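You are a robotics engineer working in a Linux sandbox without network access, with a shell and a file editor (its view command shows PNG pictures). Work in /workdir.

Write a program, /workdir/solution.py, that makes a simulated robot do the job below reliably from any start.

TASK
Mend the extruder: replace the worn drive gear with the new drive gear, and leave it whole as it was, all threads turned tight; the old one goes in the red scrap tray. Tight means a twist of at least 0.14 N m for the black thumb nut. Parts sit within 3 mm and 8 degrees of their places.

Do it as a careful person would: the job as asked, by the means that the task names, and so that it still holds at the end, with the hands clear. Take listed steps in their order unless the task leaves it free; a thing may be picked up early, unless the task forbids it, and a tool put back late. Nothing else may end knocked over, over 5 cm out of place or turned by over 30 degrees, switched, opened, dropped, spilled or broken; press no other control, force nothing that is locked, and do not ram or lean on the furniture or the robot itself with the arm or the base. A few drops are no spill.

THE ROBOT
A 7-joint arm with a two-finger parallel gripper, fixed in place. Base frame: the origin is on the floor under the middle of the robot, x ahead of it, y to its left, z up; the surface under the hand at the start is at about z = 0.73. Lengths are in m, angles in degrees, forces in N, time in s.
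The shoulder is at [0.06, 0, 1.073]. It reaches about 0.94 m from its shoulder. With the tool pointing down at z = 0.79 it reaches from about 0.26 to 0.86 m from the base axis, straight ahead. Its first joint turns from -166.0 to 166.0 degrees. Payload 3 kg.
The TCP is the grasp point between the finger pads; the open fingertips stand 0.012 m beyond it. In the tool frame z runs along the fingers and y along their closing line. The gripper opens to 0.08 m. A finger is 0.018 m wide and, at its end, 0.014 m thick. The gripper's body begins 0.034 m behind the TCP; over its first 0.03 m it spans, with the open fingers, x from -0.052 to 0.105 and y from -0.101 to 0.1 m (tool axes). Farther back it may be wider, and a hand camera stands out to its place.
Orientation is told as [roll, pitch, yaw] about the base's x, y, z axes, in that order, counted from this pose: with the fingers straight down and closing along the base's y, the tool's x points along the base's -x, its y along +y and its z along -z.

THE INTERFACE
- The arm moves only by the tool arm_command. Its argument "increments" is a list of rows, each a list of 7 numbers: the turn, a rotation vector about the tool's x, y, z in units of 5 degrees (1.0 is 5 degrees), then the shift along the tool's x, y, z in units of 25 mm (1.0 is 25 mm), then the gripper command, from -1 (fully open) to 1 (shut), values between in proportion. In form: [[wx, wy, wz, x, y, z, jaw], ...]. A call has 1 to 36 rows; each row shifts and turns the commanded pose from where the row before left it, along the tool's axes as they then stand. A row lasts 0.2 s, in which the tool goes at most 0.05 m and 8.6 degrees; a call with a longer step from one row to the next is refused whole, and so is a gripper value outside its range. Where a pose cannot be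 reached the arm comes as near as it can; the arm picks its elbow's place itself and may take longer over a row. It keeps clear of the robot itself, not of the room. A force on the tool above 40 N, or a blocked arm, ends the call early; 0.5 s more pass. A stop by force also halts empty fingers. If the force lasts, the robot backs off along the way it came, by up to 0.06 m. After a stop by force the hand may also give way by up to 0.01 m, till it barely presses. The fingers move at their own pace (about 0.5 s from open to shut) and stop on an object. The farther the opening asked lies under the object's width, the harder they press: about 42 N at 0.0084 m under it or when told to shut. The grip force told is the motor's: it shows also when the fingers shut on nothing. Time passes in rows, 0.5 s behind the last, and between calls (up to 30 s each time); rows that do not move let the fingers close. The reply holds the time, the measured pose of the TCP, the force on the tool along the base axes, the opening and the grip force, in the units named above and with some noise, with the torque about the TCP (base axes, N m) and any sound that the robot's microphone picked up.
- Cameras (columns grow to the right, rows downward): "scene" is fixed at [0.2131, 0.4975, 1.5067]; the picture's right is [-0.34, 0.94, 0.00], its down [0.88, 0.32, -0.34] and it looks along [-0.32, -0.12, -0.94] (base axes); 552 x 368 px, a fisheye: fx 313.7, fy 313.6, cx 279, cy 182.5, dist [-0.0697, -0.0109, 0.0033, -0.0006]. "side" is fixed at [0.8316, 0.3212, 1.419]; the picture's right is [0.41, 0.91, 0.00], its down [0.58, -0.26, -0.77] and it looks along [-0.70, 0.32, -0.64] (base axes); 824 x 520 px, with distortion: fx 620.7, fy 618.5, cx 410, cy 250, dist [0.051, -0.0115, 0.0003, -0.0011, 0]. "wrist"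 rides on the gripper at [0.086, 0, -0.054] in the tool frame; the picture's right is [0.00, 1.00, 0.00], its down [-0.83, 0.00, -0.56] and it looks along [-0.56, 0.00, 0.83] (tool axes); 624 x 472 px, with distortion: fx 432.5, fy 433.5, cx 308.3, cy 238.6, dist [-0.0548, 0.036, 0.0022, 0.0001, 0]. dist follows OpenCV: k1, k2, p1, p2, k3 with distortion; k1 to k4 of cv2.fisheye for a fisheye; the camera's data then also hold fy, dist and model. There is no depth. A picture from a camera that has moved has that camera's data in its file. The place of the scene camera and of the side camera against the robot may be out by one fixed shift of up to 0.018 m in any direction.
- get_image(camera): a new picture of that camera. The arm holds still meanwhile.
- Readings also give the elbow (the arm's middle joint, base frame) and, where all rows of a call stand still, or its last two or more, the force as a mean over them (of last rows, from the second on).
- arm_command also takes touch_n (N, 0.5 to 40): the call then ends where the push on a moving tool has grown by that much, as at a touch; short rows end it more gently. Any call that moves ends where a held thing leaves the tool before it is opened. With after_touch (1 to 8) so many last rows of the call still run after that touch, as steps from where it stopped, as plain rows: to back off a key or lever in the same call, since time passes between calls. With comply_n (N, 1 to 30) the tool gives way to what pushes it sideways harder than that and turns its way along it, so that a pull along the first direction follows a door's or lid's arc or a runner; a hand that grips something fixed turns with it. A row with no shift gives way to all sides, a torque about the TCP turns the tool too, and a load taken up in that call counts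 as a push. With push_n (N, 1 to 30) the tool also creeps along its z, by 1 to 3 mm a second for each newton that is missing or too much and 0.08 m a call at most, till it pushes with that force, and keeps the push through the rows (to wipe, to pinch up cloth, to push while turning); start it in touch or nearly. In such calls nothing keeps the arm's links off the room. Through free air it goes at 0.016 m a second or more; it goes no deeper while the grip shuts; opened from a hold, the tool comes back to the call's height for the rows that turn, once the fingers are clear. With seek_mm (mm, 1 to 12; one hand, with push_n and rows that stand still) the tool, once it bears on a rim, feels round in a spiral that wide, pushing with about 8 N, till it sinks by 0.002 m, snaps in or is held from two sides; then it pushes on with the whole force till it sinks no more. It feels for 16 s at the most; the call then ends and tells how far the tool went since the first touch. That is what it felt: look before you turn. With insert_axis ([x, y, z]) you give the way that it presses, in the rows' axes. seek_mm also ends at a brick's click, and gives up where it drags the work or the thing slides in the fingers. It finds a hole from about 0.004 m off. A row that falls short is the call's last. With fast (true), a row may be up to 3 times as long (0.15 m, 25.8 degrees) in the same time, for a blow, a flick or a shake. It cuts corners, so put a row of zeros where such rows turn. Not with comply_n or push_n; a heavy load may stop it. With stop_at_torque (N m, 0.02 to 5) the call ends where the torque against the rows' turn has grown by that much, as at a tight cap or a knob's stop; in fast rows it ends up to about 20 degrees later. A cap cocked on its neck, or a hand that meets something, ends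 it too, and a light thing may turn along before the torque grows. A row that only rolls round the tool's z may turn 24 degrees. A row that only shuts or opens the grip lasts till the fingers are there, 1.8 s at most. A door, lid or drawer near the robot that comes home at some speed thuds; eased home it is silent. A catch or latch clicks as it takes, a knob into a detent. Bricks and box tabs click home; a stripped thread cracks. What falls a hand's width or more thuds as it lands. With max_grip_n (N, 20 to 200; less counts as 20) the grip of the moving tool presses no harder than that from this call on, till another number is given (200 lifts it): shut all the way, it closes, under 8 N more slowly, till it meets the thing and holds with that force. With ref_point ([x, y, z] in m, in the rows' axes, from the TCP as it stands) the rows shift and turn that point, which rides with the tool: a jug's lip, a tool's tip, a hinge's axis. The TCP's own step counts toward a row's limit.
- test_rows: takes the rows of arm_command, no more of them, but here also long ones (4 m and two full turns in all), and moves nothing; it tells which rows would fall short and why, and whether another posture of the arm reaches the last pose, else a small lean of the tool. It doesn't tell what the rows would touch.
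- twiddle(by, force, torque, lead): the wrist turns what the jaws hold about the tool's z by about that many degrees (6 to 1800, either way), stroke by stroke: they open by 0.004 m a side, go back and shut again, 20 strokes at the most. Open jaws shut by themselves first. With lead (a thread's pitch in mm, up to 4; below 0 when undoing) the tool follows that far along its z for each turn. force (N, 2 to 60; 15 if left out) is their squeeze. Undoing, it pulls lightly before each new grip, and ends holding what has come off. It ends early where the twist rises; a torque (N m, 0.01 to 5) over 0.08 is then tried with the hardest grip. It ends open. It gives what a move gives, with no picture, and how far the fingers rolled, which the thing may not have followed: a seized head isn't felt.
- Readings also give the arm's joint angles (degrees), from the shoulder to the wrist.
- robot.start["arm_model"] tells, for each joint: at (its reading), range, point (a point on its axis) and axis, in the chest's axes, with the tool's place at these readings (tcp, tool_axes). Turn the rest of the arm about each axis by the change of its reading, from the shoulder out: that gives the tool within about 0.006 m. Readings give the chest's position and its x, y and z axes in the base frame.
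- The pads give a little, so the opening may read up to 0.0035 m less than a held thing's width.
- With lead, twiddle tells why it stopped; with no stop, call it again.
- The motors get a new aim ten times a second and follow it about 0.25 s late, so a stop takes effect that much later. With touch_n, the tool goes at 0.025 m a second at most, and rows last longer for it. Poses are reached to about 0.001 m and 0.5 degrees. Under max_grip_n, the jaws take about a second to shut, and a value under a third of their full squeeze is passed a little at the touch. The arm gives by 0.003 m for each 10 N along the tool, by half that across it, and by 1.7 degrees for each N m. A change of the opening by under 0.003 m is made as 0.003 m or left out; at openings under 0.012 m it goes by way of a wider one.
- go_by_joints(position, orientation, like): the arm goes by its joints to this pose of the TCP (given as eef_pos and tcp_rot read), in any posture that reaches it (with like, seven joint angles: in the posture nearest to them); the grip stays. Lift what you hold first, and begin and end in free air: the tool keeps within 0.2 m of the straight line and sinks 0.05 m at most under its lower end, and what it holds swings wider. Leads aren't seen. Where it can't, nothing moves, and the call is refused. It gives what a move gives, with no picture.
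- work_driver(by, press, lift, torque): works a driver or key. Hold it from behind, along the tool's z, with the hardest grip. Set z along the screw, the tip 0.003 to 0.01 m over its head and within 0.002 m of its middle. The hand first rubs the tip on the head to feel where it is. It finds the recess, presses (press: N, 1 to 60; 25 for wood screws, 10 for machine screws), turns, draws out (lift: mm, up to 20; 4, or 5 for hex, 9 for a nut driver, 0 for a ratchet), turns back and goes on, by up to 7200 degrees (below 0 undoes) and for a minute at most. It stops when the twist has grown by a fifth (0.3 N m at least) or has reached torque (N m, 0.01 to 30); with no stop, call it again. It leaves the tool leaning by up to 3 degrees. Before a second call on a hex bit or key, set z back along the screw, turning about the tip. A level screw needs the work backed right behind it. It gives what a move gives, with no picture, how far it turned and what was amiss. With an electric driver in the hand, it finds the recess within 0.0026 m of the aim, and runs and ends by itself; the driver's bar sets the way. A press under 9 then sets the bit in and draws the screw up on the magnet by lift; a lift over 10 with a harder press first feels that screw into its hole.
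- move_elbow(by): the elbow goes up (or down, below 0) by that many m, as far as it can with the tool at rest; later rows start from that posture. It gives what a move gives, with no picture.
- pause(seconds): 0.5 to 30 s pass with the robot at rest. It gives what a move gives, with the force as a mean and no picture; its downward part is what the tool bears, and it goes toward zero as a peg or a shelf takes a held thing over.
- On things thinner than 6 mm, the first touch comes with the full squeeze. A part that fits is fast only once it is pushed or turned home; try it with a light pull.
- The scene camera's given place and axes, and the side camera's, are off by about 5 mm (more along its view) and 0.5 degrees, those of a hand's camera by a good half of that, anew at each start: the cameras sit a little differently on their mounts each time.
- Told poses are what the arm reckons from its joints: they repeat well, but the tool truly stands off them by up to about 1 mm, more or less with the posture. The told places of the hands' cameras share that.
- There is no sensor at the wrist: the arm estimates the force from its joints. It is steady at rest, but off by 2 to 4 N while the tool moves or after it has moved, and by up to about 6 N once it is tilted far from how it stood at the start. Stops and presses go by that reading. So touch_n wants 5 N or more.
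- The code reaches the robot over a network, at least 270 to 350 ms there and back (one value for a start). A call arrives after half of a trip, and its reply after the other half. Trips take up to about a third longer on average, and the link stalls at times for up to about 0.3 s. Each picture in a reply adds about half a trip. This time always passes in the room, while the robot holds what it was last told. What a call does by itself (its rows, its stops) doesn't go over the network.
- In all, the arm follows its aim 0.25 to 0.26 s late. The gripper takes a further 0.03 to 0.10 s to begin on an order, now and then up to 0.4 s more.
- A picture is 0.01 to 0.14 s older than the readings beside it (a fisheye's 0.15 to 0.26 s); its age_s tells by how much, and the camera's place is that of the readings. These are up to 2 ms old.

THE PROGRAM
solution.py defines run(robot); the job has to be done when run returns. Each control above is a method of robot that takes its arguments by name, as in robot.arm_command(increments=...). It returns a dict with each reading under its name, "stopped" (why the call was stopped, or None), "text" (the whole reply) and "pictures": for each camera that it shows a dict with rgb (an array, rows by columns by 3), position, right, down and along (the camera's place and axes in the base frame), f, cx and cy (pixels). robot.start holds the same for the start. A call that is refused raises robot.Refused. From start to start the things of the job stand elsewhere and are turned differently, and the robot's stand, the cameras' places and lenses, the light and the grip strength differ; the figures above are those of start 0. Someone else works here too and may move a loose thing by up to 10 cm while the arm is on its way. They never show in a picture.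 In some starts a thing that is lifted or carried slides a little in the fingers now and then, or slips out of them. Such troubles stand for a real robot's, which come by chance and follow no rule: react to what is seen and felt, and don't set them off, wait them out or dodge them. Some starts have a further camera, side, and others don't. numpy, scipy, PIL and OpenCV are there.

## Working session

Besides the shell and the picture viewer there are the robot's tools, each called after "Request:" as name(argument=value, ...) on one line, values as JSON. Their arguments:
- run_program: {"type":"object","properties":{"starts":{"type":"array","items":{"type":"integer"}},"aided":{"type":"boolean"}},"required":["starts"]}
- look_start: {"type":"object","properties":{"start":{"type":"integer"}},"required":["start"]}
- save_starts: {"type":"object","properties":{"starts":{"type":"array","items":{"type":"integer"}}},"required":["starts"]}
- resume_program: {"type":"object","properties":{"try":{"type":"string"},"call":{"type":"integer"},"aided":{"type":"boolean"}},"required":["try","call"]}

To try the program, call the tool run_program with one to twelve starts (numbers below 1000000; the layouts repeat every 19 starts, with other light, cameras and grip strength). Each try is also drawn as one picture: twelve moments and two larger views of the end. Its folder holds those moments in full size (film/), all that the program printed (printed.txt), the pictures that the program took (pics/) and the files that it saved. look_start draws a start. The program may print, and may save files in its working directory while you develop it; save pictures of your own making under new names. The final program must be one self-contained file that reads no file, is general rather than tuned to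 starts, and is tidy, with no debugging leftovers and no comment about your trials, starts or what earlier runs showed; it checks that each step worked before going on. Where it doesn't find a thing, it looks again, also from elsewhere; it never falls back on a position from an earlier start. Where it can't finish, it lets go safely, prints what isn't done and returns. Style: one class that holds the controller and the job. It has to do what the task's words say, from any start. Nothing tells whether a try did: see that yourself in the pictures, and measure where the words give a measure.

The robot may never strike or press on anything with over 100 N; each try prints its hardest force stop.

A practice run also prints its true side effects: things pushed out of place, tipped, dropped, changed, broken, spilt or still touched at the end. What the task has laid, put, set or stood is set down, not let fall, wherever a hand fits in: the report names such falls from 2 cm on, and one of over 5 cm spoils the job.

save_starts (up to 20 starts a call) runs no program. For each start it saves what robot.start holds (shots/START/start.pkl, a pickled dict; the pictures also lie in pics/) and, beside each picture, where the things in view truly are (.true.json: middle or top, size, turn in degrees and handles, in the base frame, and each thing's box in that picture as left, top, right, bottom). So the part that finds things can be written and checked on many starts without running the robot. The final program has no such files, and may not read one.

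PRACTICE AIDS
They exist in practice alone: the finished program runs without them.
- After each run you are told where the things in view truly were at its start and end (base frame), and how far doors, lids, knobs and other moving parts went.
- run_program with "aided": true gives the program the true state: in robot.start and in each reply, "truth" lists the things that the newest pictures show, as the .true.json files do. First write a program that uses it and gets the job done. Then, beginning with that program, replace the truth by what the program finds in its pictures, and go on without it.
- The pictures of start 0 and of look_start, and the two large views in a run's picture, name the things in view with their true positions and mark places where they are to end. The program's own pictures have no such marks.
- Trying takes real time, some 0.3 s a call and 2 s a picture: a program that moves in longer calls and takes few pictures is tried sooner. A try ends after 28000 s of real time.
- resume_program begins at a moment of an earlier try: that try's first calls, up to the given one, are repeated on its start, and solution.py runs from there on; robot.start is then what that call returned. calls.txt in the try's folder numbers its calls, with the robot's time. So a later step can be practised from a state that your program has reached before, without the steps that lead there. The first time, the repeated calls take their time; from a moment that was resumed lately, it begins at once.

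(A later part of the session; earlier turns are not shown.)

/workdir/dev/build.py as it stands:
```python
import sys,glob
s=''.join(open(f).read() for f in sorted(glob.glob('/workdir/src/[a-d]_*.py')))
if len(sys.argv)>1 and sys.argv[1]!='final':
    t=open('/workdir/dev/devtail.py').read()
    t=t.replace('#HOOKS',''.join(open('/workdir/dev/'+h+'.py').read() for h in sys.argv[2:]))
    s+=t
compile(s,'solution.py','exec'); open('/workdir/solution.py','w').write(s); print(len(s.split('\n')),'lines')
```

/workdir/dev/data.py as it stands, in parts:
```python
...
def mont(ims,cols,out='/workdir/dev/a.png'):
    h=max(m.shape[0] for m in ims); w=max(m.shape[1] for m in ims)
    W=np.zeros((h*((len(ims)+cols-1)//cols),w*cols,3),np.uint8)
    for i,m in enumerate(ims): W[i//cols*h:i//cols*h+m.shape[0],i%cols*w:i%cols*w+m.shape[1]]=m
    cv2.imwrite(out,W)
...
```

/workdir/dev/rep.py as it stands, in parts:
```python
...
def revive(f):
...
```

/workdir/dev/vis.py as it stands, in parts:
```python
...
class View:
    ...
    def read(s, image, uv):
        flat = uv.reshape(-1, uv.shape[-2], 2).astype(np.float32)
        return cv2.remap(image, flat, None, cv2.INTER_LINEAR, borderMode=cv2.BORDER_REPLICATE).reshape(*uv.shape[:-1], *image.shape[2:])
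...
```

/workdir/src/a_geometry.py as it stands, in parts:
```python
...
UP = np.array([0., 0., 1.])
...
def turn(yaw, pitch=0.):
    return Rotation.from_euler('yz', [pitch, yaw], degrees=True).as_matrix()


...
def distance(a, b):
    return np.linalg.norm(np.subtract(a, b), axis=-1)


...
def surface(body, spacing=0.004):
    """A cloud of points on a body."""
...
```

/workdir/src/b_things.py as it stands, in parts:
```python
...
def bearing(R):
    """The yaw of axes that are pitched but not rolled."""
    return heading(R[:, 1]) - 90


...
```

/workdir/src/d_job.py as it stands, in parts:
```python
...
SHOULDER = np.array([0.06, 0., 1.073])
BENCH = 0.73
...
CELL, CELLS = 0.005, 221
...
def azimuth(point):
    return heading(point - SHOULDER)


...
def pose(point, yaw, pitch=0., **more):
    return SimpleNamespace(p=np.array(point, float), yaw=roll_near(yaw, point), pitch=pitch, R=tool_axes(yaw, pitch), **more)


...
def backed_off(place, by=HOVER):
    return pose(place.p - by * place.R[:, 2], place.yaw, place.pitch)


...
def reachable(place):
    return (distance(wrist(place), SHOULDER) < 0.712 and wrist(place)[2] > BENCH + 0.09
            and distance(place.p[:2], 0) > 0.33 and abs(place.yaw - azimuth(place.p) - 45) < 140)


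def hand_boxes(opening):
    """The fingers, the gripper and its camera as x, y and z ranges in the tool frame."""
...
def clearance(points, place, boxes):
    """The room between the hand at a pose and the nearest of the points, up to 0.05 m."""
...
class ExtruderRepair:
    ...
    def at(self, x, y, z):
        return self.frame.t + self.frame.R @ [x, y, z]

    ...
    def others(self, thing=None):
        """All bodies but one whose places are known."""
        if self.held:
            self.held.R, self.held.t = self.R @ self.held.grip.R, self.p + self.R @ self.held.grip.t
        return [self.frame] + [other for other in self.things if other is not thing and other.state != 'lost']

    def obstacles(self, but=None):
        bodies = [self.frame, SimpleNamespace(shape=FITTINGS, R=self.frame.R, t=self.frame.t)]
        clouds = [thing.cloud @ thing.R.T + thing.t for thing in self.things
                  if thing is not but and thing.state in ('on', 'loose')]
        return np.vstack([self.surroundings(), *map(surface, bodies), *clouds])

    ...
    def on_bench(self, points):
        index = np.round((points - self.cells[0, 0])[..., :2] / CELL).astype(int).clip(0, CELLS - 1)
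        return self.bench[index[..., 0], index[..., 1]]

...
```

```bash
cd /workdir && sed -n 461,910p src/d_job.py
```

```text
                return
        raise RuntimeError(f'the {thing.name} is nowhere to be seen')

    def locate(self, thing):
        if thing.state == 'lost':
            self.search(thing)

    # ------------------------------------------------------------ finding the extruder

    def spot_extruder(self, view):
        """Tries the extruder's shape on every yellow patch of the knob's size."""
        best = SURE, None, None
        for pixel, _, area in blobs(ndimage.binary_opening(hues(view.soft)['yellow'], iterations=2), 40):
            knob = unproject(view, pixel, BENCH + STUD_TOP)
            if not 0.011 < np.sqrt(area) * distance(knob, view.eye) / view.focus[0] < 0.04:
                continue
            self.frame.t, scores = knob - UP * STUD_TOP, {}
            for yaw in range(0, 360, 6):
                self.frame.R = turn(yaw)
                found = edges(view, self.assemble(), step=6)
                scores[yaw] = match(view, found, 7)[1] * (found.share > 0.55)
            self.frame.R = turn(max(scores, key=scores.get))
            score = refine([view], self.assemble(), [], (0.02, 0.02, 0, 0, 0, 0.2), 7)
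            if score > best[0] and max(scores.values()) > 0:
                best = score, self.frame.R, self.frame.t
        if best[1] is not None:
            self.frame.R, self.frame.t = best[1:]
        return best[1] is not None

    def find_extruder(self):
        """Sweeps the bench with the camera and confirms what it finds from in front."""
        start, height = azimuth(self.p), self.p[2]
        for radius, z in ((0.45, height), (0.52, BENCH + 0.3)):
            for swing in (0, -30, 30, -60, 60, -90, 90):
                self.swing_to(orbit(np.clip(start + swing, -110, 100), radius, z, -8))
                first = self.picture()
                if not self.spot_extruder(first):
                    continue
                front = self.at(0, -0.15, 0.27)
                self.swing_to(pose(orbit(azimuth(front), 0.45, front[2]).p, self.yaw(90)))
                self.move(pose(front, self.yaw(90)))
                second = self.picture()
                if refine([second], self.assemble(), [], (0.02, 0.02, 0, 0, 0, 0.2), 25) > SURE:
                    return [second, first]
        raise RuntimeError('the extruder is nowhere to be seen')

    def feel_knob(self):
        """How high above its expected place the shut fingertips meet the knob."""
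        self.jaws(0.)
        if not self.travel(pose(self.at(0, 0, KNOB_TOUCH + 0.02), self.yaw(180))):
            raise RuntimeError('the hand does not get to the feed knob')
        return self.touch_down(self.at(0, 0, KNOB_TOUCH - 0.014)[2]) - self.at(0, 0, KNOB_TOUCH)[2]

    def survey(self):
        """Measures the extruder's pose along with the camera's seat, maps the bench and finds the loose things."""
        views = self.find_extruder()
        steps = (np.arange(CELLS) - CELLS // 2) * CELL
        self.cells = self.frame.t + np.stack(np.meshgrid(steps, steps, [0], indexing='ij'), -1)[:, :, 0]
        self.move(pose(self.at(0, -0.03, 0.22), self.yaw(90)))
        views.append(self.picture())
        for swing, z in ((0, 0.15), (-70, 0.155), (80, 0.155), (160, 0.16)):
            self.move(pose(self.at(0, 0, z), azimuth(self.frame.t) + swing))
            views.append(self.picture())
        if refine(views[2:], self.assemble(), [], (0.02, 0.02, 0.003, 0, 0, 0.2), 30, self.fix) < SURE:
            raise RuntimeError('the extruder does not look as it should')
        height = self.feel_knob()
        self.shift(UP * 0.02)
        if abs(height) > 0.011:
            raise RuntimeError('the feed knob is not felt where it is seen')
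        self.frame.t[2] = self.cells[..., 2] = self.frame.t[2] + height
        refine(views[2:], self.assemble(), [], (0.02, 0.02, 0, 0, 0, 0.2), 10, self.fix)
        for view in views:
            remount(view, self.fix)
            self.chart(view)
        for thing in (self.tray, self.new):
            thing.R = self.frame.R
            for view in views:
                if thing.state == 'lost':
                    self.discover(view, thing)
            self.locate(thing)
            self.chart(views[0])

    # ------------------------------------------------------------ taking and setting down

    def holds(self):
        """Whether the part is still in the jaws; if it is not, it counts as lost."""
        if self.held and self.width < self.held.least:
            part = self.held
            self.others()
            self.held, part.state = None, 'lost'
            self.jaws(self.width + 0.011)
            self.move(backed_off(self.here, 0.03), 0.01)
        return self.held is not None

    def grasp(self, part, grip):
        """Comes in along the fingers from nearby and shuts them on a part."""
        if not self.settle(backed_off(grip, 0.024)):
            return False
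        if not self.move(grip, 0.005, touch_n=8) and not self.move(grip, 0.002, touch_n=8) and distance(self.p, grip.p) > 0.003:
            self.move(backed_off(grip), 0.01)
            return False
        self.jaws(0.)
        offset = (part.t - self.p) @ self.R
        offset[1] -= (waist(part) - self.p) @ self.R[:, 1]
        square = abs(self.width - part.width) < 0.003 and abs(part.R[:, 2] @ self.R[:, 1]) < 0.3
        part.grip = SimpleNamespace(R=self.R.T @ part.R, t=offset, tilt=wrap(tilt(part, grip.yaw) - grip.pitch) if square else 90.)
        self.held, part.state = part, 'held'
        return self.holds()

    def release(self, state):
        """Opens the jaws and draws back; gives the part."""
        part = self.held
        self.others()
        self.jaws(self.width + 0.011)
        self.held, part.state = None, state
        self.move(backed_off(self.here), 0.01)
        return part

    def take_off(self, part):
        """Takes a part off its stud or shaft."""
        self.jaws(part.width + 0.011)
        grip = grip_pose(part, azimuth(part.t) - 70 if part.kind == 'nut' else self.yaw(part.across))
        above = pose([*grip.p[:2], self.at(0, 0, 0.125)[2]], grip.yaw)
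        if not (self.travel(above) and self.grasp(part, grip)):
            self.holds()
            self.check_stud(part)
            return False
        if part.kind == 'nut' and not self.unscrew(part):
            return False
        clear = grip.p[2] - underside(part) + self.at(0, 0, STUD_TOP + 0.012)[2]
        if not self.rise_to(clear, 0.004) and self.holds():
            self.release('on')
            self.check_stud(part)
        return self.holds()

    def plan_grip(self, part):
        """A pose and an opening for taking a loose part: squarely if there is room, so as to leave it upright."""
        upright = part.round and abs(part.R[2, 2]) > 0.99
        liked = bearing(part.R) + part.across * upright

        def cost(grip):
            then, rest = setting_pitch(part, wrap(tilt(part, grip.yaw) - grip.pitch))
            return (abs(rest) + 0.3 * abs(then)) * (part is not self.worn) + 0.4 * abs(grip.pitch) + 0.02 * abs(wrap(grip.yaw - liked))

        def grips(step):
            places = [grip_pose(part, yaw, pitch) for yaw in liked + np.arange(0, 360, step) for pitch in PITCHES]
            return [place for place in places if reachable(backed_off(place))]

        points = self.obstacles(but=part)
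        points = points[points[:, 2] > underside(part) + 0.001]
        square = sorted(grips(10 if upright else 180), key=cost)
        tries = [(square, part.width + 0.014, 0.005), (square, part.width + 0.007, 0.001)]
        if part.round and not upright:
            span = 2 * distance(part.cloud, part.waist * UP).max()
            tries.append((sorted(grips(15), key=lambda grip: abs(grip.pitch)), span + 0.005, 0.001))
        best = -0.006, None, None
        for places, opening, enough in tries:
            grip = roomiest(places, points, hand_boxes(opening), enough)
            if grip and grip.room >= enough:
                return grip, opening
            if grip and grip.room > best[0]:
                best = grip.room, grip, opening
        if not best[1]:
            raise RuntimeError(f'the hand cannot get at the {part.name}')
        return best[1:]

    def pick_up(self, part):
        """Takes a loose part, after a last look at it."""
        grip, opening = self.plan_grip(part)
        self.jaws(opening)
        before = posed(part, part.R, part.t)
        if self.sight(part, backed_off(grip)) < 0.7:
            self.inspect(part)
        if part.state != 'loose' or not self.travel(backed_off(grip)):
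            return False
        self.look(closely=part)
        turned = Rotation.from_matrix(before.R.T @ part.R).magnitude()
        if part.state != 'loose' or distance(waist(before), waist(part)) > 0.004 or turned > 0.15:
            return False
        if not self.grasp(part, grip_pose(part, grip.yaw + wrap(bearing(part.R) - bearing(before.R)), grip.pitch)):
            return False
        self.move(backed_off(grip), 0.012)
        return self.holds()

    def putting_pose(self, place, yaw, pitch):
        """The pose at which the held part, or else a fingertip, touches a surface at this place."""
        part, R = self.held, tool_axes(yaw, pitch)
        carried = posed(part, R @ part.grip.R, R @ part.grip.t)
        return pose(place - np.r_[waist(carried)[:2], min(underside(carried), -tip_depth(pitch))], yaw, pitch)

    def put(self, goal, rest):
        """Sets the held part down by touch from above a pose and sees how it lies."""
        self.shift(goal.p + UP * 0.012 - self.aim[0])
        if not self.holds() or distance(self.p[:2], goal.p[:2]) > 0.004:
            return
        self.touch_down(goal.p[2] - 0.003)
        if self.holds():
            part = self.release('loose')
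            lying = rested(part, turn(goal.yaw, rest) if rest else turn(bearing(part.R)), self.floor(waist(part)))
            part.R, part.t = lying.R, lying.t
            self.look(closely=part)

    def plan_park(self, pitch, rest, shunned):
        """A pose for setting the held part down; if it will not be upright, with room for turning it further."""
        part, points = self.held, self.obstacles()
        boxes = hand_boxes(part.width + 0.014)
        low = np.vstack([points[points[:, 2] < BENCH + 0.06], *shunned])
        room = 0.1 if rest else 0.045 + part.cloud[:, 0].max()
        spots = [self.at(x, y, 0) for x in np.arange(-0.28, 0.29, 0.02) for y in np.arange(-0.26, -0.05, 0.02)]
        spots = [spot for spot in spots if self.on_bench(spot)]
        spots.sort(key=lambda spot: distance(spot, self.frame.t) - 10 * min(distance(low[:, :2], spot[:2]).min(), room))
        for enough, leans in ((0.01, (min(PITCHES), max(PITCHES)) * bool(rest)), (0.002, ())):
            for spot in spots[:200]:
                sideways = azimuth(spot) + np.array([90, 70, 110, -70])
                for yaw in sideways if rest or abs(pitch) > 25 else self.yaw(np.array([90, 120, 60, 150, 30])):
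                    places = [self.putting_pose(spot, yaw, pitch)] + [pose(spot + 0.016 * UP, yaw, lean) for lean in leans]
                    if all(reachable(place) and clearance(points, place, boxes) > enough for place in places):
                        return places[0]
        raise RuntimeError(f'there is no free spot for the {part.name}')

    def park(self):
        """Sets the held part down on a free spot of the bench, as upright as the wrist allows."""
        part, shunned = self.held, []
        pitch, rest = setting_pitch(part, part.grip.tilt)
        for _ in range(5):
            goal = self.plan_park(pitch * (abs(pitch) > 3), rest, shunned)
            arrived = self.travel(pose(goal.p + UP * HOVER, goal.yaw, goal.pitch))
            if not self.holds():
                return
            view = self.look()
            marks = unproject(view, np.argwhere(self.strange(view))[:, ::-1], self.frame.t[2])
            free = (distance(marks[:, :2], goal.p[:2]) < 0.025).sum() < 300
            if arrived and free and clearance(self.obstacles(), goal, hand_boxes(part.width + 0.014)) > 0.001:
                self.put(goal, rest)
            if not self.held:
                return
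            shunned.append(goal.p[None])
        raise RuntimeError(f'the {part.name} could not be set down')

    def plan_scrap(self):
        """The pose that sets the held gear on the tray's floor or, if the hand doesn't fit in, the least above it."""
        yaws = self.yaw(90 + np.array(sorted(range(-180, 180, 15), key=abs)))
        points = self.obstacles()
        points = points[points[:, 2] > self.frame.t[2] + 0.006]
        for above in (0, 0.008, 0.016, 0.028):
            spots = [self.tray.t + self.tray.R @ [x, y, TRAY[-1].high + above]
                     for x in (0, 0.015, -0.015, 0.03, -0.03) for y in (0, 0.015, -0.015)]
            goal = roomiest((self.putting_pose(spot, yaw, pitch) for pitch in PITCHES[:6] for spot in spots for yaw in yaws),
                            points, hand_boxes(self.width + 0.011), 0.006)
            if goal and goal.room > 0.0015:
                return goal
        raise RuntimeError('the hand cannot get at the scrap tray')

    def scrap(self):
        """Sets the held gear down in the tray, after making sure on the way that the tray is still there."""
        for _ in range(5):
            self.locate(self.tray)
            if not self.holds():
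                return
            goal, before = self.plan_scrap(), self.tray.t
            for height in (0.11, HOVER):
                arrived = self.travel(pose(goal.p + UP * height, goal.yaw, goal.pitch))
                if not self.holds():
                    return
                self.look()
                if self.tray.state == 'lost' or distance(before, self.tray.t) > 0.004:
                    break
            else:
                if arrived:
                    self.put(goal, 90 * round(self.worn.grip.tilt / 90))
                if not self.held:
                    return
        raise RuntimeError('the hand does not get into the scrap tray')

    # ------------------------------------------------------------ fitting

    def comes_free(self):
        """Pulls lightly; a nut that is off its thread follows."""
        before = self.p[2]
        self.send([[0, 0, 0, 0, 0, -0.001]] * 4)
        if self.p[2] - before > 0.0022:
            return True
        self.send([[0, 0, 0, 0, 0, 0.002]] * 2)
        return False

    def regrip(self, nut, grip, angle):
        """Opens, rolls back and takes the nut again."""
        self.jaws(nut.width + 0.012)
        self.roll(-angle)
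        self.move(grip)
        self.jaws(0.)
        return self.holds()

    def unscrew(self, nut):
        """Turns the held nut till it is off its thread."""
        self.jaws(0., max_grip_n=200)
        grip = grip_pose(nut, self.here.yaw)
        left = self.at(*nut.seat)[2] + THREAD - nut.t[2]
        for _ in range(16):
            self.roll(-STROKE)
            left -= LEAD * STROKE / 360
            if left < 0.0003 and self.comes_free():
                return self.holds()
            grip.p[2] += LEAD * STROKE / 360 * (left > 0)
            if not self.regrip(nut, grip, -STROKE):
                return False
        self.release('on')
        raise RuntimeError(f'the {nut.name} does not come off')

    def screw(self, nut):
        """Starts the held nut on its thread and turns it down till two strokes in a row meet a firm twist."""
        self.roll(STROKE)
        if self.comes_free() or not self.holds():
            return False
        tight = grip_pose(self.seated(nut), self.here.yaw + STROKE)
        grip, left, firm = pose(tight.p, tight.yaw), THREAD, 0
        for _ in range(15):
            left -= LEAD * STROKE / 360
            grip.p = tight.p + UP * max(left, 0)
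            if not self.regrip(nut, grip, STROKE):
                return False
            if left < 0.0003:
                firm = 0 if self.roll(STROKE / 3, stop_at_torque=TIGHT, max_grip_n=45) else firm + 1
            if firm == 2:
                break
            self.roll(self.here.yaw - grip.yaw + STROKE, max_grip_n=45)
        return True

    def mount(self):
        """Puts the held part on its stud or shaft, or sets it down to be taken better; tells whether it is home."""
        part = self.held
        if abs(part.grip.tilt) > 3:
            self.park()
            return False
        yaw = self.yaw(part.across if part.round else heading(part.grip.R[:, 0] * [-1, -1, 1]))
        if part.kind == 'nut':
            yaw = azimuth(self.at(*part.seat)) + 170
        R = tool_axes(yaw)
        home = pose(self.at(*part.seat) - R @ part.grip.t, yaw)
        rests = home.p[2] + (THREAD if part.kind == 'nut' else 0)
        above = pose(home.p + UP * (STUD_TOP + 0.012 - part.seat[2]), yaw)
        if not (self.travel(above) and self.settle(above)):
            if self.holds():
                self.park()
            return False
        self.touch_down(rests - 0.002)
        if self.holds() and (self.p[2] > rests + 0.0015 or part is self.knob):
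            self.send([np.zeros(6)] * 3, push_n=28 if part is self.knob else 6, seek_mm=4)
            self.aim = self.p, self.R
        if not self.holds():
            return False
        if self.p[2] > rests + 0.0075 or part.kind == 'nut' and not self.screw(part):
            if self.holds() and self.rise_to(above.p[2], 0.005) and self.holds():
                self.park()
            return False
        self.release('on')
        return self.is_home(part)

    def is_home(self, part):
        """Checks by eye that a part is down on its seat; the knob is felt as well, and pressed if it stands high."""
        height = self.check_stud(part)
        if part is self.knob and height is not None:
            for _ in range(2):
                height = self.feel_knob()
                if height < 0.001:
                    break
                self.send([np.zeros(6)] * 15, push_n=30)
                self.aim = self.p, self.R
                self.shift(UP * 0.02)
            self.rise_to(self.at(0, 0, 0.135)[2])
        return height is not None and height < 0.002

    # ------------------------------------------------------------ the job

    def take(self, part):
        """Gets a part into the jaws from wherever it is; tells whether that worked."""
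        self.locate(part)
        return self.pick_up(part) if part.state == 'loose' else self.take_off(part)

    def remove(self, part):
        for _ in range(8):
            if self.take(part):
                self.park()
            self.locate(part)
            if part.state == 'loose' and underside(part) < self.frame.t[2] + 0.01:
                return
        raise RuntimeError(f'the {part.name} could not be taken off')

    def discard(self, part):
        for _ in range(9):
            self.locate(part)
            if part.state == 'loose' and self.in_tray(waist(part)):
                return
            if self.take(part):
                self.scrap()
        raise RuntimeError(f'the {part.name} could not be put in the tray')

    def check(self):
        """Takes a last look at the whole extruder and at the worn gear."""
        self.view_from(self.at(0, -0.02, 0.16), self.yaw(90))
        if refine([self.look()], [posed(body, body.R, body.t) for body in self.assemble()], [], sliding(self.tray), 3) < SURE:
            raise RuntimeError('the extruder does not look whole')
        if self.worn.state == 'loose':
            self.inspect(self.worn)
        self.discard(self.worn)

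    def install(self, part):
        for _ in range(16):
            self.locate(part)
            if part.state == 'on':
                self.remove(part)
            if self.pick_up(part) and self.mount():
                return
        raise RuntimeError(f'the {part.name} could not be put on')

    def withdraw(self):
        """Leaves nothing in the hand and the hand clear of the work."""
        if self.held and self.holds():
            try:
                self.park()
            except RuntimeError:
                self.touch_down(self.frame.t[2])
                self.release('loose')
        self.rise_to(max(self.p[2], BENCH + 0.2))
        if self.cells is not None:
            self.view_from(self.at(0, -0.1, 0.24), self.yaw(90))

    def run(self):
        outer = [self.knob, *self.nuts, self.cover]
        steps = [('find the extruder, the new gear and the tray', self.survey, ())]
        steps += [(f'take off the {part.name}', self.remove, (part,)) for part in outer]
        steps += [('put the worn gear in the scrap tray', self.discard, (self.worn,))]
        steps += [(f'put on the {part.name}', self.install, (part,)) for part in (self.new, self.cover, *self.nuts, self.knob)]
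        steps += [('check the work', self.check, ())]
        try:
            while steps:
                steps[0][1](*steps[0][2])
                steps.pop(0)
            print('The extruder is mended and the worn gear is in the scrap tray.')
        except (RuntimeError, self.robot.Refused) as trouble:
            print(f'Stopped, as {trouble}. Not done: ' + '; '.join(step[0] for step in steps) + '.')
        self.withdraw()


def run(robot):
    ExtruderRepair(robot).run()
```

```bash
cd /workdir && cat dev/devtail.py dev/h_drop.py dev/h_poses.py dev/rep.py dev/ed.py dev/t15.py
```

```text
# ================================================================ DEV HARNESS
import pickle, traceback, time, functools
TRUE = {'feed knob': 'feed knob', 'first thumb nut': 'black thumb nut', 'second thumb nut': 'black thumb nut', 'cover': 'extruder cover',
        'worn gear': 'worn drive gear', 'new gear': 'new drive gear', 'scrap tray': 'red scrap tray'}
LOG = open('log.txt', 'w')
def brief(x):
    if isinstance(x, SimpleNamespace):
        if hasattr(x, 'name'): return x.name
        if hasattr(x, 'yaw'): return 'pose(%s y%.0f p%.0f%s)' % (np.round(x.p, 4).tolist(), x.yaw, x.pitch, ' room %.4f' % x.room if hasattr(x, 'room') else '')
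        return 'view'
    if isinstance(x, (tuple, list)): return '(' + ', '.join(map(brief, x)) + ')'
    if isinstance(x, (float, np.floating)): return '%.4f' % x
    if isinstance(x, np.ndarray): return str(np.round(x, 3).tolist())
    return str(x)
class Proxy:
    def __init__(s, robot): s.r = robot; s.start = robot.start; s.Refused = robot.Refused; s.job = None; s.calls = 0; s.truth = robot.start.get('truth')
    def __getattr__(s, name):
        def call(**k):
            r = getattr(s.r, name)(**k); s.calls += 1; s.last = r
            if r.get('truth'): s.truth = r['truth']
            heard = [x[:110] for x in r['text'].split('\n') if 'heard' in x or 'reach' in x]
            if heard or r.get('stopped') and 'touch_n' not in k: s.job.log('   ~', heard, (r.get('stopped') or '')[:150], r['eef_pos'], 'F', r['ft_force'], 'w', r['gripper_width'])
            return r
        return call
class Dev(ExtruderRepair):
    depth = 0; n = 0; stack = []
    def log(s, *a):
        print('%6.1f #%d' % (s.reading['time'], s.robot.calls), ' ' * s.depth + ' '.join(map(str, a)), file=LOG, flush=True)
    def note(s, *a):
        s.log(*a); print('%.0f' % s.reading['time'], *a)
    def true_of(s, th):
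        c = surface(th).mean(0); o = [o for o in (s.robot.truth or []) if o['name'] == TRUE[th.name] and 'centre' in o]
        return min(o, key=lambda o: distance(o['centre'], c)) if o else None
    def tell(s, th):
        cl = th.cloud; c = th.t + th.R @ ((cl.min(0) + cl.max(0)) / 2); o = s.true_of(th)
        t = '%s %s %s tilt %.0f yaw %.0f' % (th.name, th.state, np.round(c, 4).tolist(), np.degrees(np.arccos(np.clip(th.R[2, 2], -1, 1))), wrap(bearing(th.R)))
        return t + (' | true err %s tilt %s yaw %s' % (np.round((c - o['centre']) * 1000, 1).tolist(), o['tilt'], o['yaw']) if o else '')
    def picture(s):
        r = s.robot.get_image(camera='wrist'); pic = r['pictures']['wrist']; s.others()
        state = {k: v for k, v in vars(s).items() if k not in ('robot', 'reading', 'cells', 'surroundings', 'bare', 'bench')}
        state.update(bench=np.packbits(s.bench), origin=None if s.cells is None else s.cells[0, 0].copy())
        tag = '-'.join(s.stack[-3:])
        pickle.dump(dict(tag=tag, pic=pic, p=s.p, R=s.R, truth=r.get('truth'), state=state), open('v%03d_%s.pkl' % (s.n, tag), 'wb'))
        s.log('picture', s.n); s.n += 1
        return make_view(pic, s.fix)
    def track(s, view, th, closely):
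        was = s.tell(th); super().track(view, th, closely)
        if closely or th.state == 'lost': s.log('track', s.tell(th))
        if th.state == 'lost': s.note('GONE', th.name)
    def discover(s, view, th):
        super().discover(view, th)
        if th.state != 'lost': s.log('found', s.tell(th))
    def holds(s):
        h = s.held; w = s.reading['gripper_width']; r = super().holds()
        if h and not r: s.note('LOST FROM JAWS', h.name, w, s.stack[-1])
        return r
def traced(name):
    f = getattr(Dev, name)
    def g(s, *a, **k):
        s.log('>', name, *map(brief, a)); s.depth += 1; s.stack.append(name)
        try: r = f(s, *a, **k)
        finally: s.depth -= 1; s.stack.pop()
        th = [x for x in a if isinstance(x, SimpleNamespace) and hasattr(x, 'name')]
        if r is not None or name in ('search',): s.log('<', name, brief(r), s.tell(th[0]) if th and name in ('search', 'check_stud', 'grasp') else '')
        return r
    setattr(Dev, name, g)
#HOOKS
for _n in 'survey glance find_extruder feel_knob remove discard install take_off pick_up plan_grip grasp park put scrap mount screw unscrew comes_free touch_down check_stud search inspect discover_on_extruder check withdraw'.split(): traced(_n)
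def run(robot):
    proxy = Proxy(robot); job = proxy.job = Dev(proxy); t0 = time.process_time()
    try: job.run()
    except Exception: print(traceback.format_exc()[-1500:])
    print('time %.0f calls %d pictures %d cpu %.0f' % (job.reading['time'], proxy.calls, job.n, time.process_time() - t0))
_send=Dev.send
def send(s,steps,**k):
    if not hasattr(s,'rng'): s.rng=np.random.default_rng(int(abs(s.p).sum()*1e4)+7); s.drops=0
    a=np.array(steps,float); far=distance(a[:,3:].sum(0),0)
    if s.held and far>0.015 and s.stack[-1] in ('park','mount','scrap','take_off','pick_up') and s.drops<7 and s.rng.random()<0.14:
        n=int(s.rng.integers(1,min(len(a),30)+1)); s.drops+=1; part=s.held
        rows=np.c_[a[:n,:3]/5,a[:n,3:]/0.025,np.ones(n)]; rows[-1,6]=1-(s.width+0.008)/0.04
        rows=np.vstack([rows,[[0,0,0,0,0,0,rows[-1,6]]]*3])
        s.reading=s.robot.arm_command(increments=rows.tolist()); s.aim=s.p,s.R
        s.others(); s.dropped=(part,np.round((waist(part)-s.frame.t)@s.frame.R*1000).astype(int).tolist(),s.reading['time'])
        s.log('DROP',part.name,s.dropped[1]); s.opening=0.; _send(s,[np.zeros(6)])
        return False
    return _send(s,steps,**k)
Dev.send=send
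_search=Dev.search
def search(s,th):
    try: _search(s,th)
    finally:
        d=getattr(s,'dropped',None); o=s.true_of(th)
        print('%.0f'%s.reading['time'],th.name[:6],*(['dropped',d[1]] if d and d[0] is th else ['sought']),'->',th.state,np.round((waist(th)-s.frame.t)@s.frame.R*1000).astype(int).tolist(),'tilt %.0f'%np.degrees(np.arccos(np.clip(th.R[2,2],-1,1))),
              '(true %.0f err %.0f)'%(o['tilt'],1000*distance(surface(th).mean(0),o['centre'])) if o else '(unseen)'); s.dropped=None
Dev.search=search
Dev.note=Dev.log
def _run(s):
    s.survey()
    def shoot(part,label):
        R=part.R.copy(); w=waist(part)
        s.jaws(part.width+0.011)
        for k,yaw in enumerate(azimuth(w)+np.array([-80,-35,10,55,100,145])+s.rng.uniform(-10,10)):
            g=pose([*w[:2],s.frame.t[2]+(0.08,0.08,0.08,0.08,0.08,0.19)[(k+s.n)%6]],yaw)
            if reachable(g) and clearance(s.obstacles(),g,s.boxes())>0.005 and s.travel(g):
                s.stack.append('pose%s'%label); s.stack.append(part.name.replace(' ','_')); s.picture(); s.stack.pop(); s.stack.pop()
    def sync(part,R):
        s.robot.get_image(camera='wrist'); o=s.true_of(part); t=np.degrees(np.arccos(R[2,2]))
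        if not o or abs(o['tilt']-t)>20: print(part.name,'unexpected',o and o['tilt'],t); return False
        if abs(t-90)<20:
            b=bearing(R); R=turn(b+(o['yaw']+90-b+90)%180-90,np.degrees(np.arctan2(R[:,2]@turn(b)[:,0],R[2,2])))
        mid=(part.cloud.min(0)+part.cloud.max(0))/2; g=rested(part,R,s.floor(np.array(o['centre'])+R@(part.waist*UP-mid)))
        part.R,part.t,part.state=g.R,g.t,'loose'; return True
    s.rng=np.random.default_rng(int(abs(s.p).sum()*1e4))
    for part in (s.knob,s.nuts[0],s.new):
        if not s.take(part): continue
        goal=s.plan_park(0,90,[]); yaw=goal.yaw; spot=s.floor(goal.p)
        s.travel(pose(goal.p+UP*HOVER,yaw)); s.put(goal,0)
        if not sync(part,turn(yaw)): continue
        shoot(part,0)
        for t in (90,180):
            if not sync(part,part.R): break
            y=yaw if t==90 else yaw+(bearing(part.R)-yaw+90)%180-90
            grip=grip_pose(part,y,-25); s.jaws(part.width+0.014)
            if not(s.travel(backed_off(grip)) and s.grasp(part,grip)): print('grasp failed'); break
            s.move(backed_off(grip),0.012); goal=s.putting_pose(spot,yaw,48)
            if not s.travel(pose(goal.p+UP*HOVER,yaw,48)): print('travel failed')
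            s.put(goal,t)
            if s.held or not sync(part,turn(yaw,t)): break
            shoot(part,t)
Dev.run=_run
# replay helper: rebuild the controller's state from a saved picture
import pickle,glob,numpy as np,cv2,os,time,sys
for _f in sorted(glob.glob('/workdir/src/[a-d]_*.py')): exec(compile(open(_f).read(),_f,'exec'))
exec('\n'.join(open('/workdir/dev/data.py').read().split('\n')[2:]))
def revive(f):
    d=load(f); j=ExtruderRepair.__new__(ExtruderRepair); st=dict(d['state'])
    bench=np.unpackbits(st.pop('bench'))[:CELLS*CELLS].reshape(CELLS,CELLS)>0; o=st.pop('origin')
    vars(j).update(st); j.bench=bench; j.bare=bench.copy()
    for th in j.things:
        vars(th).update(KINDS[th.kind]); th.cloud=surface(posed(th,np.eye(3),np.zeros(3)))
    j.frame.shape=FRAME
    j.cells=None if o is None else o+np.stack(np.meshgrid(np.arange(CELLS)*CELL,np.arange(CELLS)*CELL,[0],indexing='ij'),-1)[:,:,0]
    j.reading=dict(eef_pos=d['p'],tcp_rot=Rotation.from_matrix(d['R']@DOWN).as_euler('xyz',degrees=True),time=0,gripper_width=0.02)
    return j,make_view(d['pic'],j.fix),d
def overlay(j,v,d,sc=1,strange=True):
    uv=[(edges(v,[b],[o for o in j.others() if o is not b]).pixels,(0,255,0)) for b in j.others()]
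    m=draw(v,uv,sc,text=os.path.basename(d['f'])[:-4],r=12)
    if strange and j.cells is not None:
        s=np.zeros(v.rgb.shape[:2],np.uint8); s[:CLEAR_ROWS]=j.strange(v); s=cv2.resize(s,m.shape[1::-1])
        m[s>0]=m[s>0]*0.5+np.array([127,0,127])
    return m
if __name__=='__main__':
    mont([overlay(*revive(f),sc=float(sys.argv[2])) for f in sys.argv[3:]],int(sys.argv[1]))
def edit(path, *pairs):
    s=open('/workdir/'+path).read()
    for a,b in zip(pairs[::2],pairs[1::2]):
        assert s.count(a)==1,(s.count(a),a)
        s=s.replace(a,b)
    open('/workdir/'+path,'w').write(s)
def method(name,text,path='src/d_job.py'):
    import re
    s=open('/workdir/'+path).read()
    m=re.search(r'^( *)def %s\(.*\n(?:\1 .*\n|\n(?=\1 ))*'%name,s,re.M); assert m,name
    open('/workdir/'+path,'w').write(s[:m.start()]+text.strip('\n')+('\n' if text.strip() else '')+s[m.end()+(not text.strip()):])
exec(open('/workdir/dev/rep.py').read().split("if __name__")[0])
ims=[]
for run in sorted(glob.glob('/workdir/runs/028_*')):
    f=sorted(glob.glob(run+'/v*install*.pkl'))[0]; j,v,d=revive(f)
    m=np.zeros((CELLS,CELLS,3),np.uint8); m[j.bench]=120
    ix=lambda p:np.round((p-j.cells[0,0])[...,:2]/CELL).astype(int).clip(0,CELLS-1)
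    for b in j.others():
        i=ix(surface(b)); m[i[:,0],i[:,1]]=(0,255,0)
    points=j.obstacles(); low=points[points[:,2]<BENCH+0.06]; n=0
    for x in np.arange(-0.24,0.25,0.04):
        for y in np.arange(-0.26,-0.05,0.04):
            s=j.at(x,y,0)
            if not j.on_bench(s) or distance(low[:,:2],s[:2]).min()<0.05: continue
            ok=[yaw for yaw in range(0,360,30) if all(reachable(backed_off(g)) and reachable(g) and clearance(points,g,hand_boxes(0.037))>0.008 for g in (pose(s+UP*0.016,yaw,p) for p in (-25,48)))]
            i=ix(s); m[i[0],i[1]]=(0,0,255) if not ok else (255,255,255); n+=len(ok)
    i=ix(SHOULDER+0.4*turn(azimuth(j.frame.t))[:,0]); m[i[0]-1:i[0]+2,i[1]-1:i[1]+2]=(255,0,255)
    m=cv2.resize(m[::-1,::-1],(400,400),interpolation=0); cv2.putText(m,'%s %d'%(run[-2:],n),(5,15),0,0.5,(0,255,255)); ims.append(m)
mont(ims,4)
```

```bash
cd /workdir && export OMP_NUM_THREADS=1 && python dev/build.py final && cat dev/data.py && ls runs | tail -8
```

```text
1336 lines
import pickle,glob,numpy as np,cv2,os,time
for _f in sorted(glob.glob('/workdir/src/[a-c]_*.py')): exec(compile(open(_f).read(),_f,'exec'))
NS=SimpleNamespace
NAME = dict(knob='feed knob', nut='black thumb nut', cover='extruder cover', worn='worn drive gear', new='new drive gear', tray='red scrap tray')
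def load(f):
    d=pickle.load(open(f,'rb')); d['f']=f; return d
def runs(pat='01[34]_*'): return [r for r in sorted(glob.glob('/workdir/runs/'+pat)) if len(glob.glob(r+'/v*.pkl'))>6]
def shots(run,*tags): return [f for f in sorted(glob.glob(run+'/v*.pkl')) if any(os.path.basename(f)[5:].startswith(t) for t in tags)]
def things(d,name): return [o for o in d['truth'] if o['name']==NAME.get(name,name) and 'centre' in o]
def ext_truth(run):
    for f in shots(run,'over','scan'):
        d=load(f); c=things(d,'extruder cover'); n=things(d,'black thumb nut')
        if c and len(n)==2: return np.array([*np.mean([o['centre'][:2] for o in c+n],0),0.73]),c[0]['yaw']
def draw(v,uvs,sc=2,crop=None,gamma=0.8,text=None,r=16):
    m=(cv2.resize((v.rgb[...,::-1]/255.)**gamma,None,fx=sc,fy=sc,interpolation=cv2.INTER_CUBIC).clip(0,1)*255).astype(np.uint8).copy()
    for uv,col in uvs:
        for p in uv: cv2.circle(m,(int((p[0]+.5)*sc*16-8),int((p[1]+.5)*sc*16-8)),r,col,-1,cv2.LINE_AA,4)
    if crop is not None:
        x,y,w,h=[int(k*sc) for k in crop]; m=np.pad(m,((1200,1200),(1200,1200),(0,0)))[y+1200:y+1200+h,x+1200:x+1200+w].copy()
    if text: cv2.putText(m,text,(4,14),0,0.45,(0,255,255),1)
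    return m
def closeup(v,bodies,size=0.022,px=240,text=None,others=(),c=None):
    b=bodies[0]; c=surface(b).mean(0) if c is None else c; uv=project(v,c); s=433*size/distance(c,v.eye)
    return cv2.resize(draw(v,[(edges(v,bodies,others).pixels,(0,255,0))],px/2/s,(uv[0]-s,uv[1]-s,2*s,2*s),text=text,r=12),(px,px))
def mont(ims,cols,out='/workdir/dev/a.png'):
    h=max(m.shape[0] for m in ims); w=max(m.shape[1] for m in ims)
    W=np.zeros((h*((len(ims)+cols-1)//cols),w*cols,3),np.uint8)
    for i,m in enumerate(ims): W[i//cols*h:i//cols*h+m.shape[0],i%cols*w:i%cols*w+m.shape[1]]=m
    cv2.imwrite(out,W)
def assembled(o,R,on=('cover','nut0','nut1','knob')):
    seat=dict(cover=(COVER,0,67),nut0=(NUT,-STUD_X,76),nut1=(NUT,STUD_X,76),knob=(KNOB,0,78),gear=(GEAR,0,47))
    return [NS(shape=FRAME,R=R,t=np.array(o))]+[NS(shape=seat[k][0],R=R,t=o+R@[seat[k][1]/1e3,0,seat[k][2]/1e3]) for k in on]
def calib(run):
    o,yaw=ext_truth(run); fix=np.zeros(6); bs=assembled(o,turn(yaw))
    refine([make_view(load(f)['pic'],fix) for f in shots(run,'cal','over')[1:]],bs,[],(.02,.02,0,0,0,.2),30,fix)
    return bs[0],fix
028_start69
028_start73
029_start76
029_start81
029_start83
029_start87
029_start89
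029_start93
```

Request:
run_program(starts=[2000,2001])

```text
start 2000: the program ran to its end; ended at 803 s after 433 calls; force stops 1, the hardest at 40 N; side effects: none; picture: runs/030_start2000/film.png
truly, at the start (base frame, m): new drive gear middle [0.136, 0.541, 0.739], turned 173.0 degrees; extruder cover middle [0.16, 0.733, 0.801], turned 8.0 degrees; black thumb nut middle [0.121, 0.728, 0.813], turned 8.0 degrees; black thumb nut middle [0.198, 0.739, 0.813], turned 8.0 degrees; feed knob middle [0.16, 0.733, 0.817], turned 8.0 degrees; worn drive gear middle [0.16, 0.733, 0.786], turned 8.0 degrees; red scrap tray top [0.256, 0.671, 0.734], turned 62.0 degrees; blue fuse middle [-0.195, 0.638, 0.749], turned 8.0 degrees; red fuse middle [-0.246, 0.631, 0.749], turned 8.0 degrees; grey relay middle [-0.227, 0.682, 0.753], turned 8.0 degrees
truly, at the end (base frame, m): new drive gear middle [0.16, 0.734, 0.786], turned 173.0 degrees; extruder cover middle [0.16, 0.734, 0.801], turned 7.0 degrees; black thumb nut middle [0.121, 0.728, 0.813], turned -90.0 degrees; black thumb nut middle [0.198, 0.739, 0.813], turned 122.0 degrees; feed knob middle [0.16, 0.733, 0.817], turned 8.0 degrees; worn drive gear middle [0.256, 0.671, 0.743], turned 23.0 degrees; red scrap tray top [0.256, 0.671, 0.734], turned 62.0 degrees; red scrap tray middle [0.256, 0.671, 0.742], turned 62.0 degrees; extruder leaflet middle [0.246, 0.936, 0.863], turned 2.0 degrees; blue fuse middle [-0.195, 0.638, 0.749], turned 8.0 degrees
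The extruder is mended and the worn gear is in the scrap tray.

start 2001: the program ran to its end; ended at 725 s after 401 calls; force stops 0; side effects: none; picture: runs/030_start2001/film.png
truly, at the start (base frame, m): new drive gear middle [0.184, 0.721, 0.739], turned 88.0 degrees; extruder cover middle [0.077, 0.737, 0.801], turned 9.0 degrees; black thumb nut middle [0.039, 0.731, 0.813], turned 9.0 degrees; black thumb nut middle [0.116, 0.744, 0.813], turned 9.0 degrees; feed knob middle [0.077, 0.737, 0.817], turned 9.0 degrees; red scrap tray top [0.086, 0.631, 0.734], turned 53.0 degrees; red scrap tray middle [0.086, 0.631, 0.742], turned 53.0 degrees
truly, at the end (base frame, m): new drive gear middle [0.077, 0.738, 0.786], turned 168.0 degrees; extruder cover middle [0.077, 0.737, 0.801], turned 10.0 degrees; black thumb nut middle [0.039, 0.731, 0.813], turned -82.0 degrees; black thumb nut middle [0.116, 0.744, 0.813], turned -99.0 degrees; feed knob middle [0.077, 0.737, 0.817], turned 9.0 degrees; worn drive gear middle [0.087, 0.632, 0.743], turned 9.0 degrees; red scrap tray top [0.086, 0.632, 0.734], turned 53.0 degrees; red scrap tray middle [0.086, 0.632, 0.742], turned 53.0 degrees; extruder leaflet middle [0.173, 0.945, 0.863], turned 19.0 degrees
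The extruder is mended and the worn gear is in the scrap tray.
```

```bash
cd /workdir && cat runs/029_start76/printed.txt; awk '/> take_off feed knob/{f=1} f' runs/029_start76/log.txt | grep -v picture | cut -c1-210 | head -70
```

```text
116 GONE feed knob
feed knob unexpected 0 90.0
342 GONE first thumb nut
394 LOST FROM JAWS new gear 0.0 put
solution.py:1413: RuntimeWarning: invalid value encountered in arccos
  s.robot.get_image(camera='wrist'); o=s.true_of(part); t=np.degrees(np.arccos(R[2,2]))
grasp failed
time 425 calls 254 pictures 44 cpu 10
  39.1 #23 > take_off feed knob
  43.6 #26  > grasp feed knob pose([0.2835, 0.69, 0.8229] y169 p0)
  49.7 #31  < grasp True feed knob held [0.2834, 0.69, 0.8174] tilt 0 yaw -11 | true err [-0.6, 1.0, 0.4] tilt 0 yaw -11.0
  49.7 #32     ~ ['heard: pop']  [0.2834, 0.6906, 0.8444] F [-1.0, 0.0, -2.2] w 0.023
  51.7 #32 < take_off True 
  54.9 #34 > put pose([0.2957, 0.5449, 0.7447] y177 p0) 0
  56.1 #35  > touch_down 0.7417
  58.7 #36  < touch_down 0.7443 
  62.0 #39  track feed knob loose [0.2965, 0.5447, 0.7394] tilt 0 yaw -3 | true err [0.5, 0.7, 0.4] tilt 0 yaw -3.0
  98.5 #62 > grasp feed knob pose([0.2953, 0.544, 0.7478] y177 p-25)
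 103.9 #66 < grasp True feed knob held [0.296, 0.544, 0.7394] tilt 0 yaw 177 | true err [0.0, 1.0, 0.4] tilt 0 yaw -3.0
 110.0 #69 > put pose([0.2874, 0.5454, 0.7465] y177 p48) 90
 111.2 #70  > touch_down 0.7435
 113.7 #71  < touch_down 0.7470 
 116.5 #74  track feed knob lost [0.2959, 0.5449, 0.7426] tilt 90 yaw 177 | true err [-23.1, 4.9, 3.6] tilt 0 yaw -28.0
 116.5 #74  GONE feed knob
 116.5 #74  found feed knob loose [0.318, 0.5408, 0.7394] tilt 0 yaw 177 | true err [-1.0, 0.8, 0.4] tilt 0 yaw -28.0
 116.5 #75 > take_off first thumb nut
 127.2 #78  > grasp first thumb nut pose([0.2456, 0.6975, 0.8209] y5 p0)
 132.3 #82  < grasp True first thumb nut held [0.2455, 0.6975, 0.8142] tilt 0 yaw -11 | true err [-0.5, 0.5, 1.2] tilt 0 yaw -11.0
 132.3 #82  > unscrew first thumb nut
 212.4 #124   > comes_free
 215.2 #126   < comes_free False 
 225.0 #131   > comes_free
 226.6 #132   < comes_free True 
 226.6 #132  < unscrew True 
 228.2 #133 < take_off True 
 233.1 #135 > put pose([0.1152, 0.6619, 0.7449] y155 p0) 0
 234.3 #136  > touch_down 0.7419
 236.9 #137  < touch_down 0.7455 
 239.8 #140  track first thumb nut loose [0.1167, 0.6612, 0.7382] tilt 0 yaw 139 | true err [-0.3, 0.2, 1.2] tilt 0 yaw 144.0
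 276.0 #162 > grasp first thumb nut pose([0.1165, 0.6612, 0.7478] y155 p-25)
 280.5 #165 < grasp True first thumb nut held [0.117, 0.661, 0.7382] tilt 0 yaw 155 | true err [1.0, 1.0, 1.2] tilt 0 yaw 144.0
 286.5 #168 > put pose([0.109, 0.6648, 0.7465] y155 p48) 90
 287.8 #169  > touch_down 0.7435
 290.2 #170  < touch_down 0.7458 
 293.9 #173  track first thumb nut loose [0.1135, 0.6631, 0.7409] tilt 90 yaw 155 | true err [-0.5, 0.1, 0.9] tilt 90 yaw 66.0
 324.2 #192 > grasp first thumb nut pose([0.111, 0.6643, 0.7478] y156 p-25)
 328.8 #195 < grasp True first thumb nut held [0.114, 0.663, 0.7409] tilt 90 yaw 156 | true err [0.0, 0.0, 0.9] tilt 90 yaw 66.0
 334.6 #198 > put pose([0.109, 0.6648, 0.7465] y155 p48) 180
 335.9 #199  > touch_down 0.7435
 338.5 #200  < touch_down 0.7459 
 341.8 #203  track first thumb nut lost [0.1153, 0.6627, 0.7382] tilt 180 yaw 155 | true err [3.3, -2.3, 1.1] tilt 180 yaw -14.0
 341.8 #203  GONE first thumb nut
 370.8 #221 > pick_up new gear
 370.8 #221  > plan_grip new gear
 370.8 #221  < plan_grip (pose([0.1888, 0.5866, 0.7489] y79 p0 room 0.0417), 0.0270) 
 379.8 #225  track new gear loose [0.1872, 0.5861, 0.7408] tilt 0 yaw -11 | true err [-0.8, 0.1, 1.8] tilt 0 yaw -101.0
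 379.8 #225  > grasp new gear pose([0.1872, 0.5861, 0.7489] y79 p0)
 385.9 #229  < grasp True new gear held [0.1872, 0.5861, 0.7408] tilt 0 yaw -11 | true err [-0.8, 0.1, 0.8] tilt 0 yaw -101.0
 387.8 #230 < pick_up True 
 387.8 #231    ~ [] stopped in row 9: the held thing left the tool; the commanded pose is now the measured one [0.1964, 0.5675, 0.7992] F [0.3, -0.9, -0.5] w 0.0
 390.4 #231 > put pose([0.1978, 0.564, 0.7489] y146 p0) 0
 394.4 #234  LOST FROM JAWS new gear 0.0 put
 423.5 #253 > grasp new gear pose([0.2518, 0.6202, 0.7489] y146 p-25)
 425.0 #254 < grasp False new gear loose [0.252, 0.62, 0.7408] tilt 0 yaw 146 | true err [0.0, 0.0, 3.8] tilt 90 yaw -50.0
```

```bash
cd /workdir && for s in 76 81 83 87 89 93; do echo $s: $(ls runs/029_start$s | grep -o 'pose[0-9]*-[a-z_]*' | sort | uniq -c | tr '\n' ' '); done
```

```text
76: 6 pose0-feed_knob 6 pose0-first_thumb_nut 6 pose0-new_gear 6 pose180-first_thumb_nut 6 pose90-first_thumb_nut
81: 6 pose0-feed_knob 2 pose0-first_thumb_nut 6 pose180-feed_knob 6 pose90-feed_knob
83: 6 pose0-feed_knob 6 pose0-first_thumb_nut 6 pose0-new_gear 6 pose180-first_thumb_nut 6 pose90-first_thumb_nut
87: 6 pose0-feed_knob 6 pose0-first_thumb_nut 6 pose180-first_thumb_nut 6 pose90-first_thumb_nut
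89: 6 pose0-feed_knob 6 pose0-first_thumb_nut 6 pose0-new_gear 6 pose180-first_thumb_nut 6 pose180-new_gear 6 pose90-first_thumb_nut 6 pose90-new_gear
93: 6 pose0-feed_knob 6 pose0-first_thumb_nut 6 pose0-new_gear 6 pose180-feed_knob 6 pose180-first_thumb_nut 6 pose90-feed_knob 6 pose90-first_thumb_nut
```

```bash
cd /workdir && export OMP_NUM_THREADS=1 && cat > dev/t16.py <<'E'
exec(open('/workdir/dev/rep.py').read().split("if __name__")[0])
ims=[]
for run in sorted(glob.glob('/workdir/runs/028_*')):
    f=sorted(glob.glob(run+'/v*install*.pkl'))[0]; j,v,d=revive(f)
    m=np.zeros((CELLS,CELLS,3),np.uint8); m[j.bench]=120
    ix=lambda p:np.round((p-j.cells[0,0])[...,:2]/CELL).astype(int).clip(0,CELLS-1)
    for b in j.others():
        i=ix(surface(b)); m[i[:,0],i[:,1]]=(0,255,0)
    points=j.obstacles(); low=points[points[:,2]<BENCH+0.06]; n=0; c=dict(spots=0,reach=0,room=0,both=0)
    for x in np.arange(-0.4,0.41,0.04):
        for y in np.arange(-0.42,0.1,0.04):
            s=j.at(x,y,0)
            if not j.on_bench(s) or distance(low[:,:2],s[:2]).min()<0.02: continue
            c['spots']+=1
            r=[all(reachable(backed_off(g)) and reachable(g) for g in (pose(s+UP*0.016,yaw,p) for p in (-25,48))) for yaw in range(0,360,30)]
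            o=[all(clearance(points,g,hand_boxes(0.037))>0.005 for g in (pose(s+UP*0.016,yaw,p) for p in (-25,48))) for yaw in range(0,360,30)]
            c['reach']+=sum(r); c['room']+=sum(o); ok=sum(np.array(r)&np.array(o)); c['both']+=ok
            i=ix(s); m[i[0]:i[0]+2,i[1]:i[1]+2]=(255,255,255) if ok else (0,0,255) if not sum(o) else (255,0,0)
    print(run[-2:],c,j.frame.t.round(2),round(bearing(j.frame.R)))
    i=ix(SHOULDER+0.4*turn(azimuth(j.frame.t))[:,0]); m[i[0]-1:i[0]+2,i[1]-1:i[1]+2]=(255,0,255)
    m=cv2.resize(m[::-1,::-1],(400,400),interpolation=0); cv2.putText(m,'%s %d'%(run[-2:],c['both']),(5,15),0,0.5,(0,255,255)); ims.append(m)
mont(ims,4)
E
python dev/t16.py
```

```text
57 {'spots': 115, 'reach': 502, 'room': 141, 'both': np.int64(53)} [0.28 0.69 0.73] -11
60 {'spots': 94, 'reach': 407, 'room': 89, 'both': np.int64(24)} [0.25 0.68 0.73] -5
61 {'spots': 95, 'reach': 519, 'room': 72, 'both': np.int64(20)} [ 0.53 -0.4   0.73] -100
63 {'spots': 120, 'reach': 511, 'room': 130, 'both': np.int64(49)} [0.08 0.74 0.73] 10
66 {'spots': 78, 'reach': 451, 'room': 20, 'both': np.int64(6)} [0.26 0.59 0.73] -4
67 {'spots': 80, 'reach': 441, 'room': 80, 'both': np.int64(6)} [ 0.53 -0.36  0.73] -101
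69 {'spots': 84, 'reach': 539, 'room': 88, 'both': np.int64(45)} [0.23 0.62 0.73] -8
73 {'spots': 85, 'reach': 577, 'room': 12, 'both': np.int64(8)} [ 0.6  -0.13  0.73] -88
```

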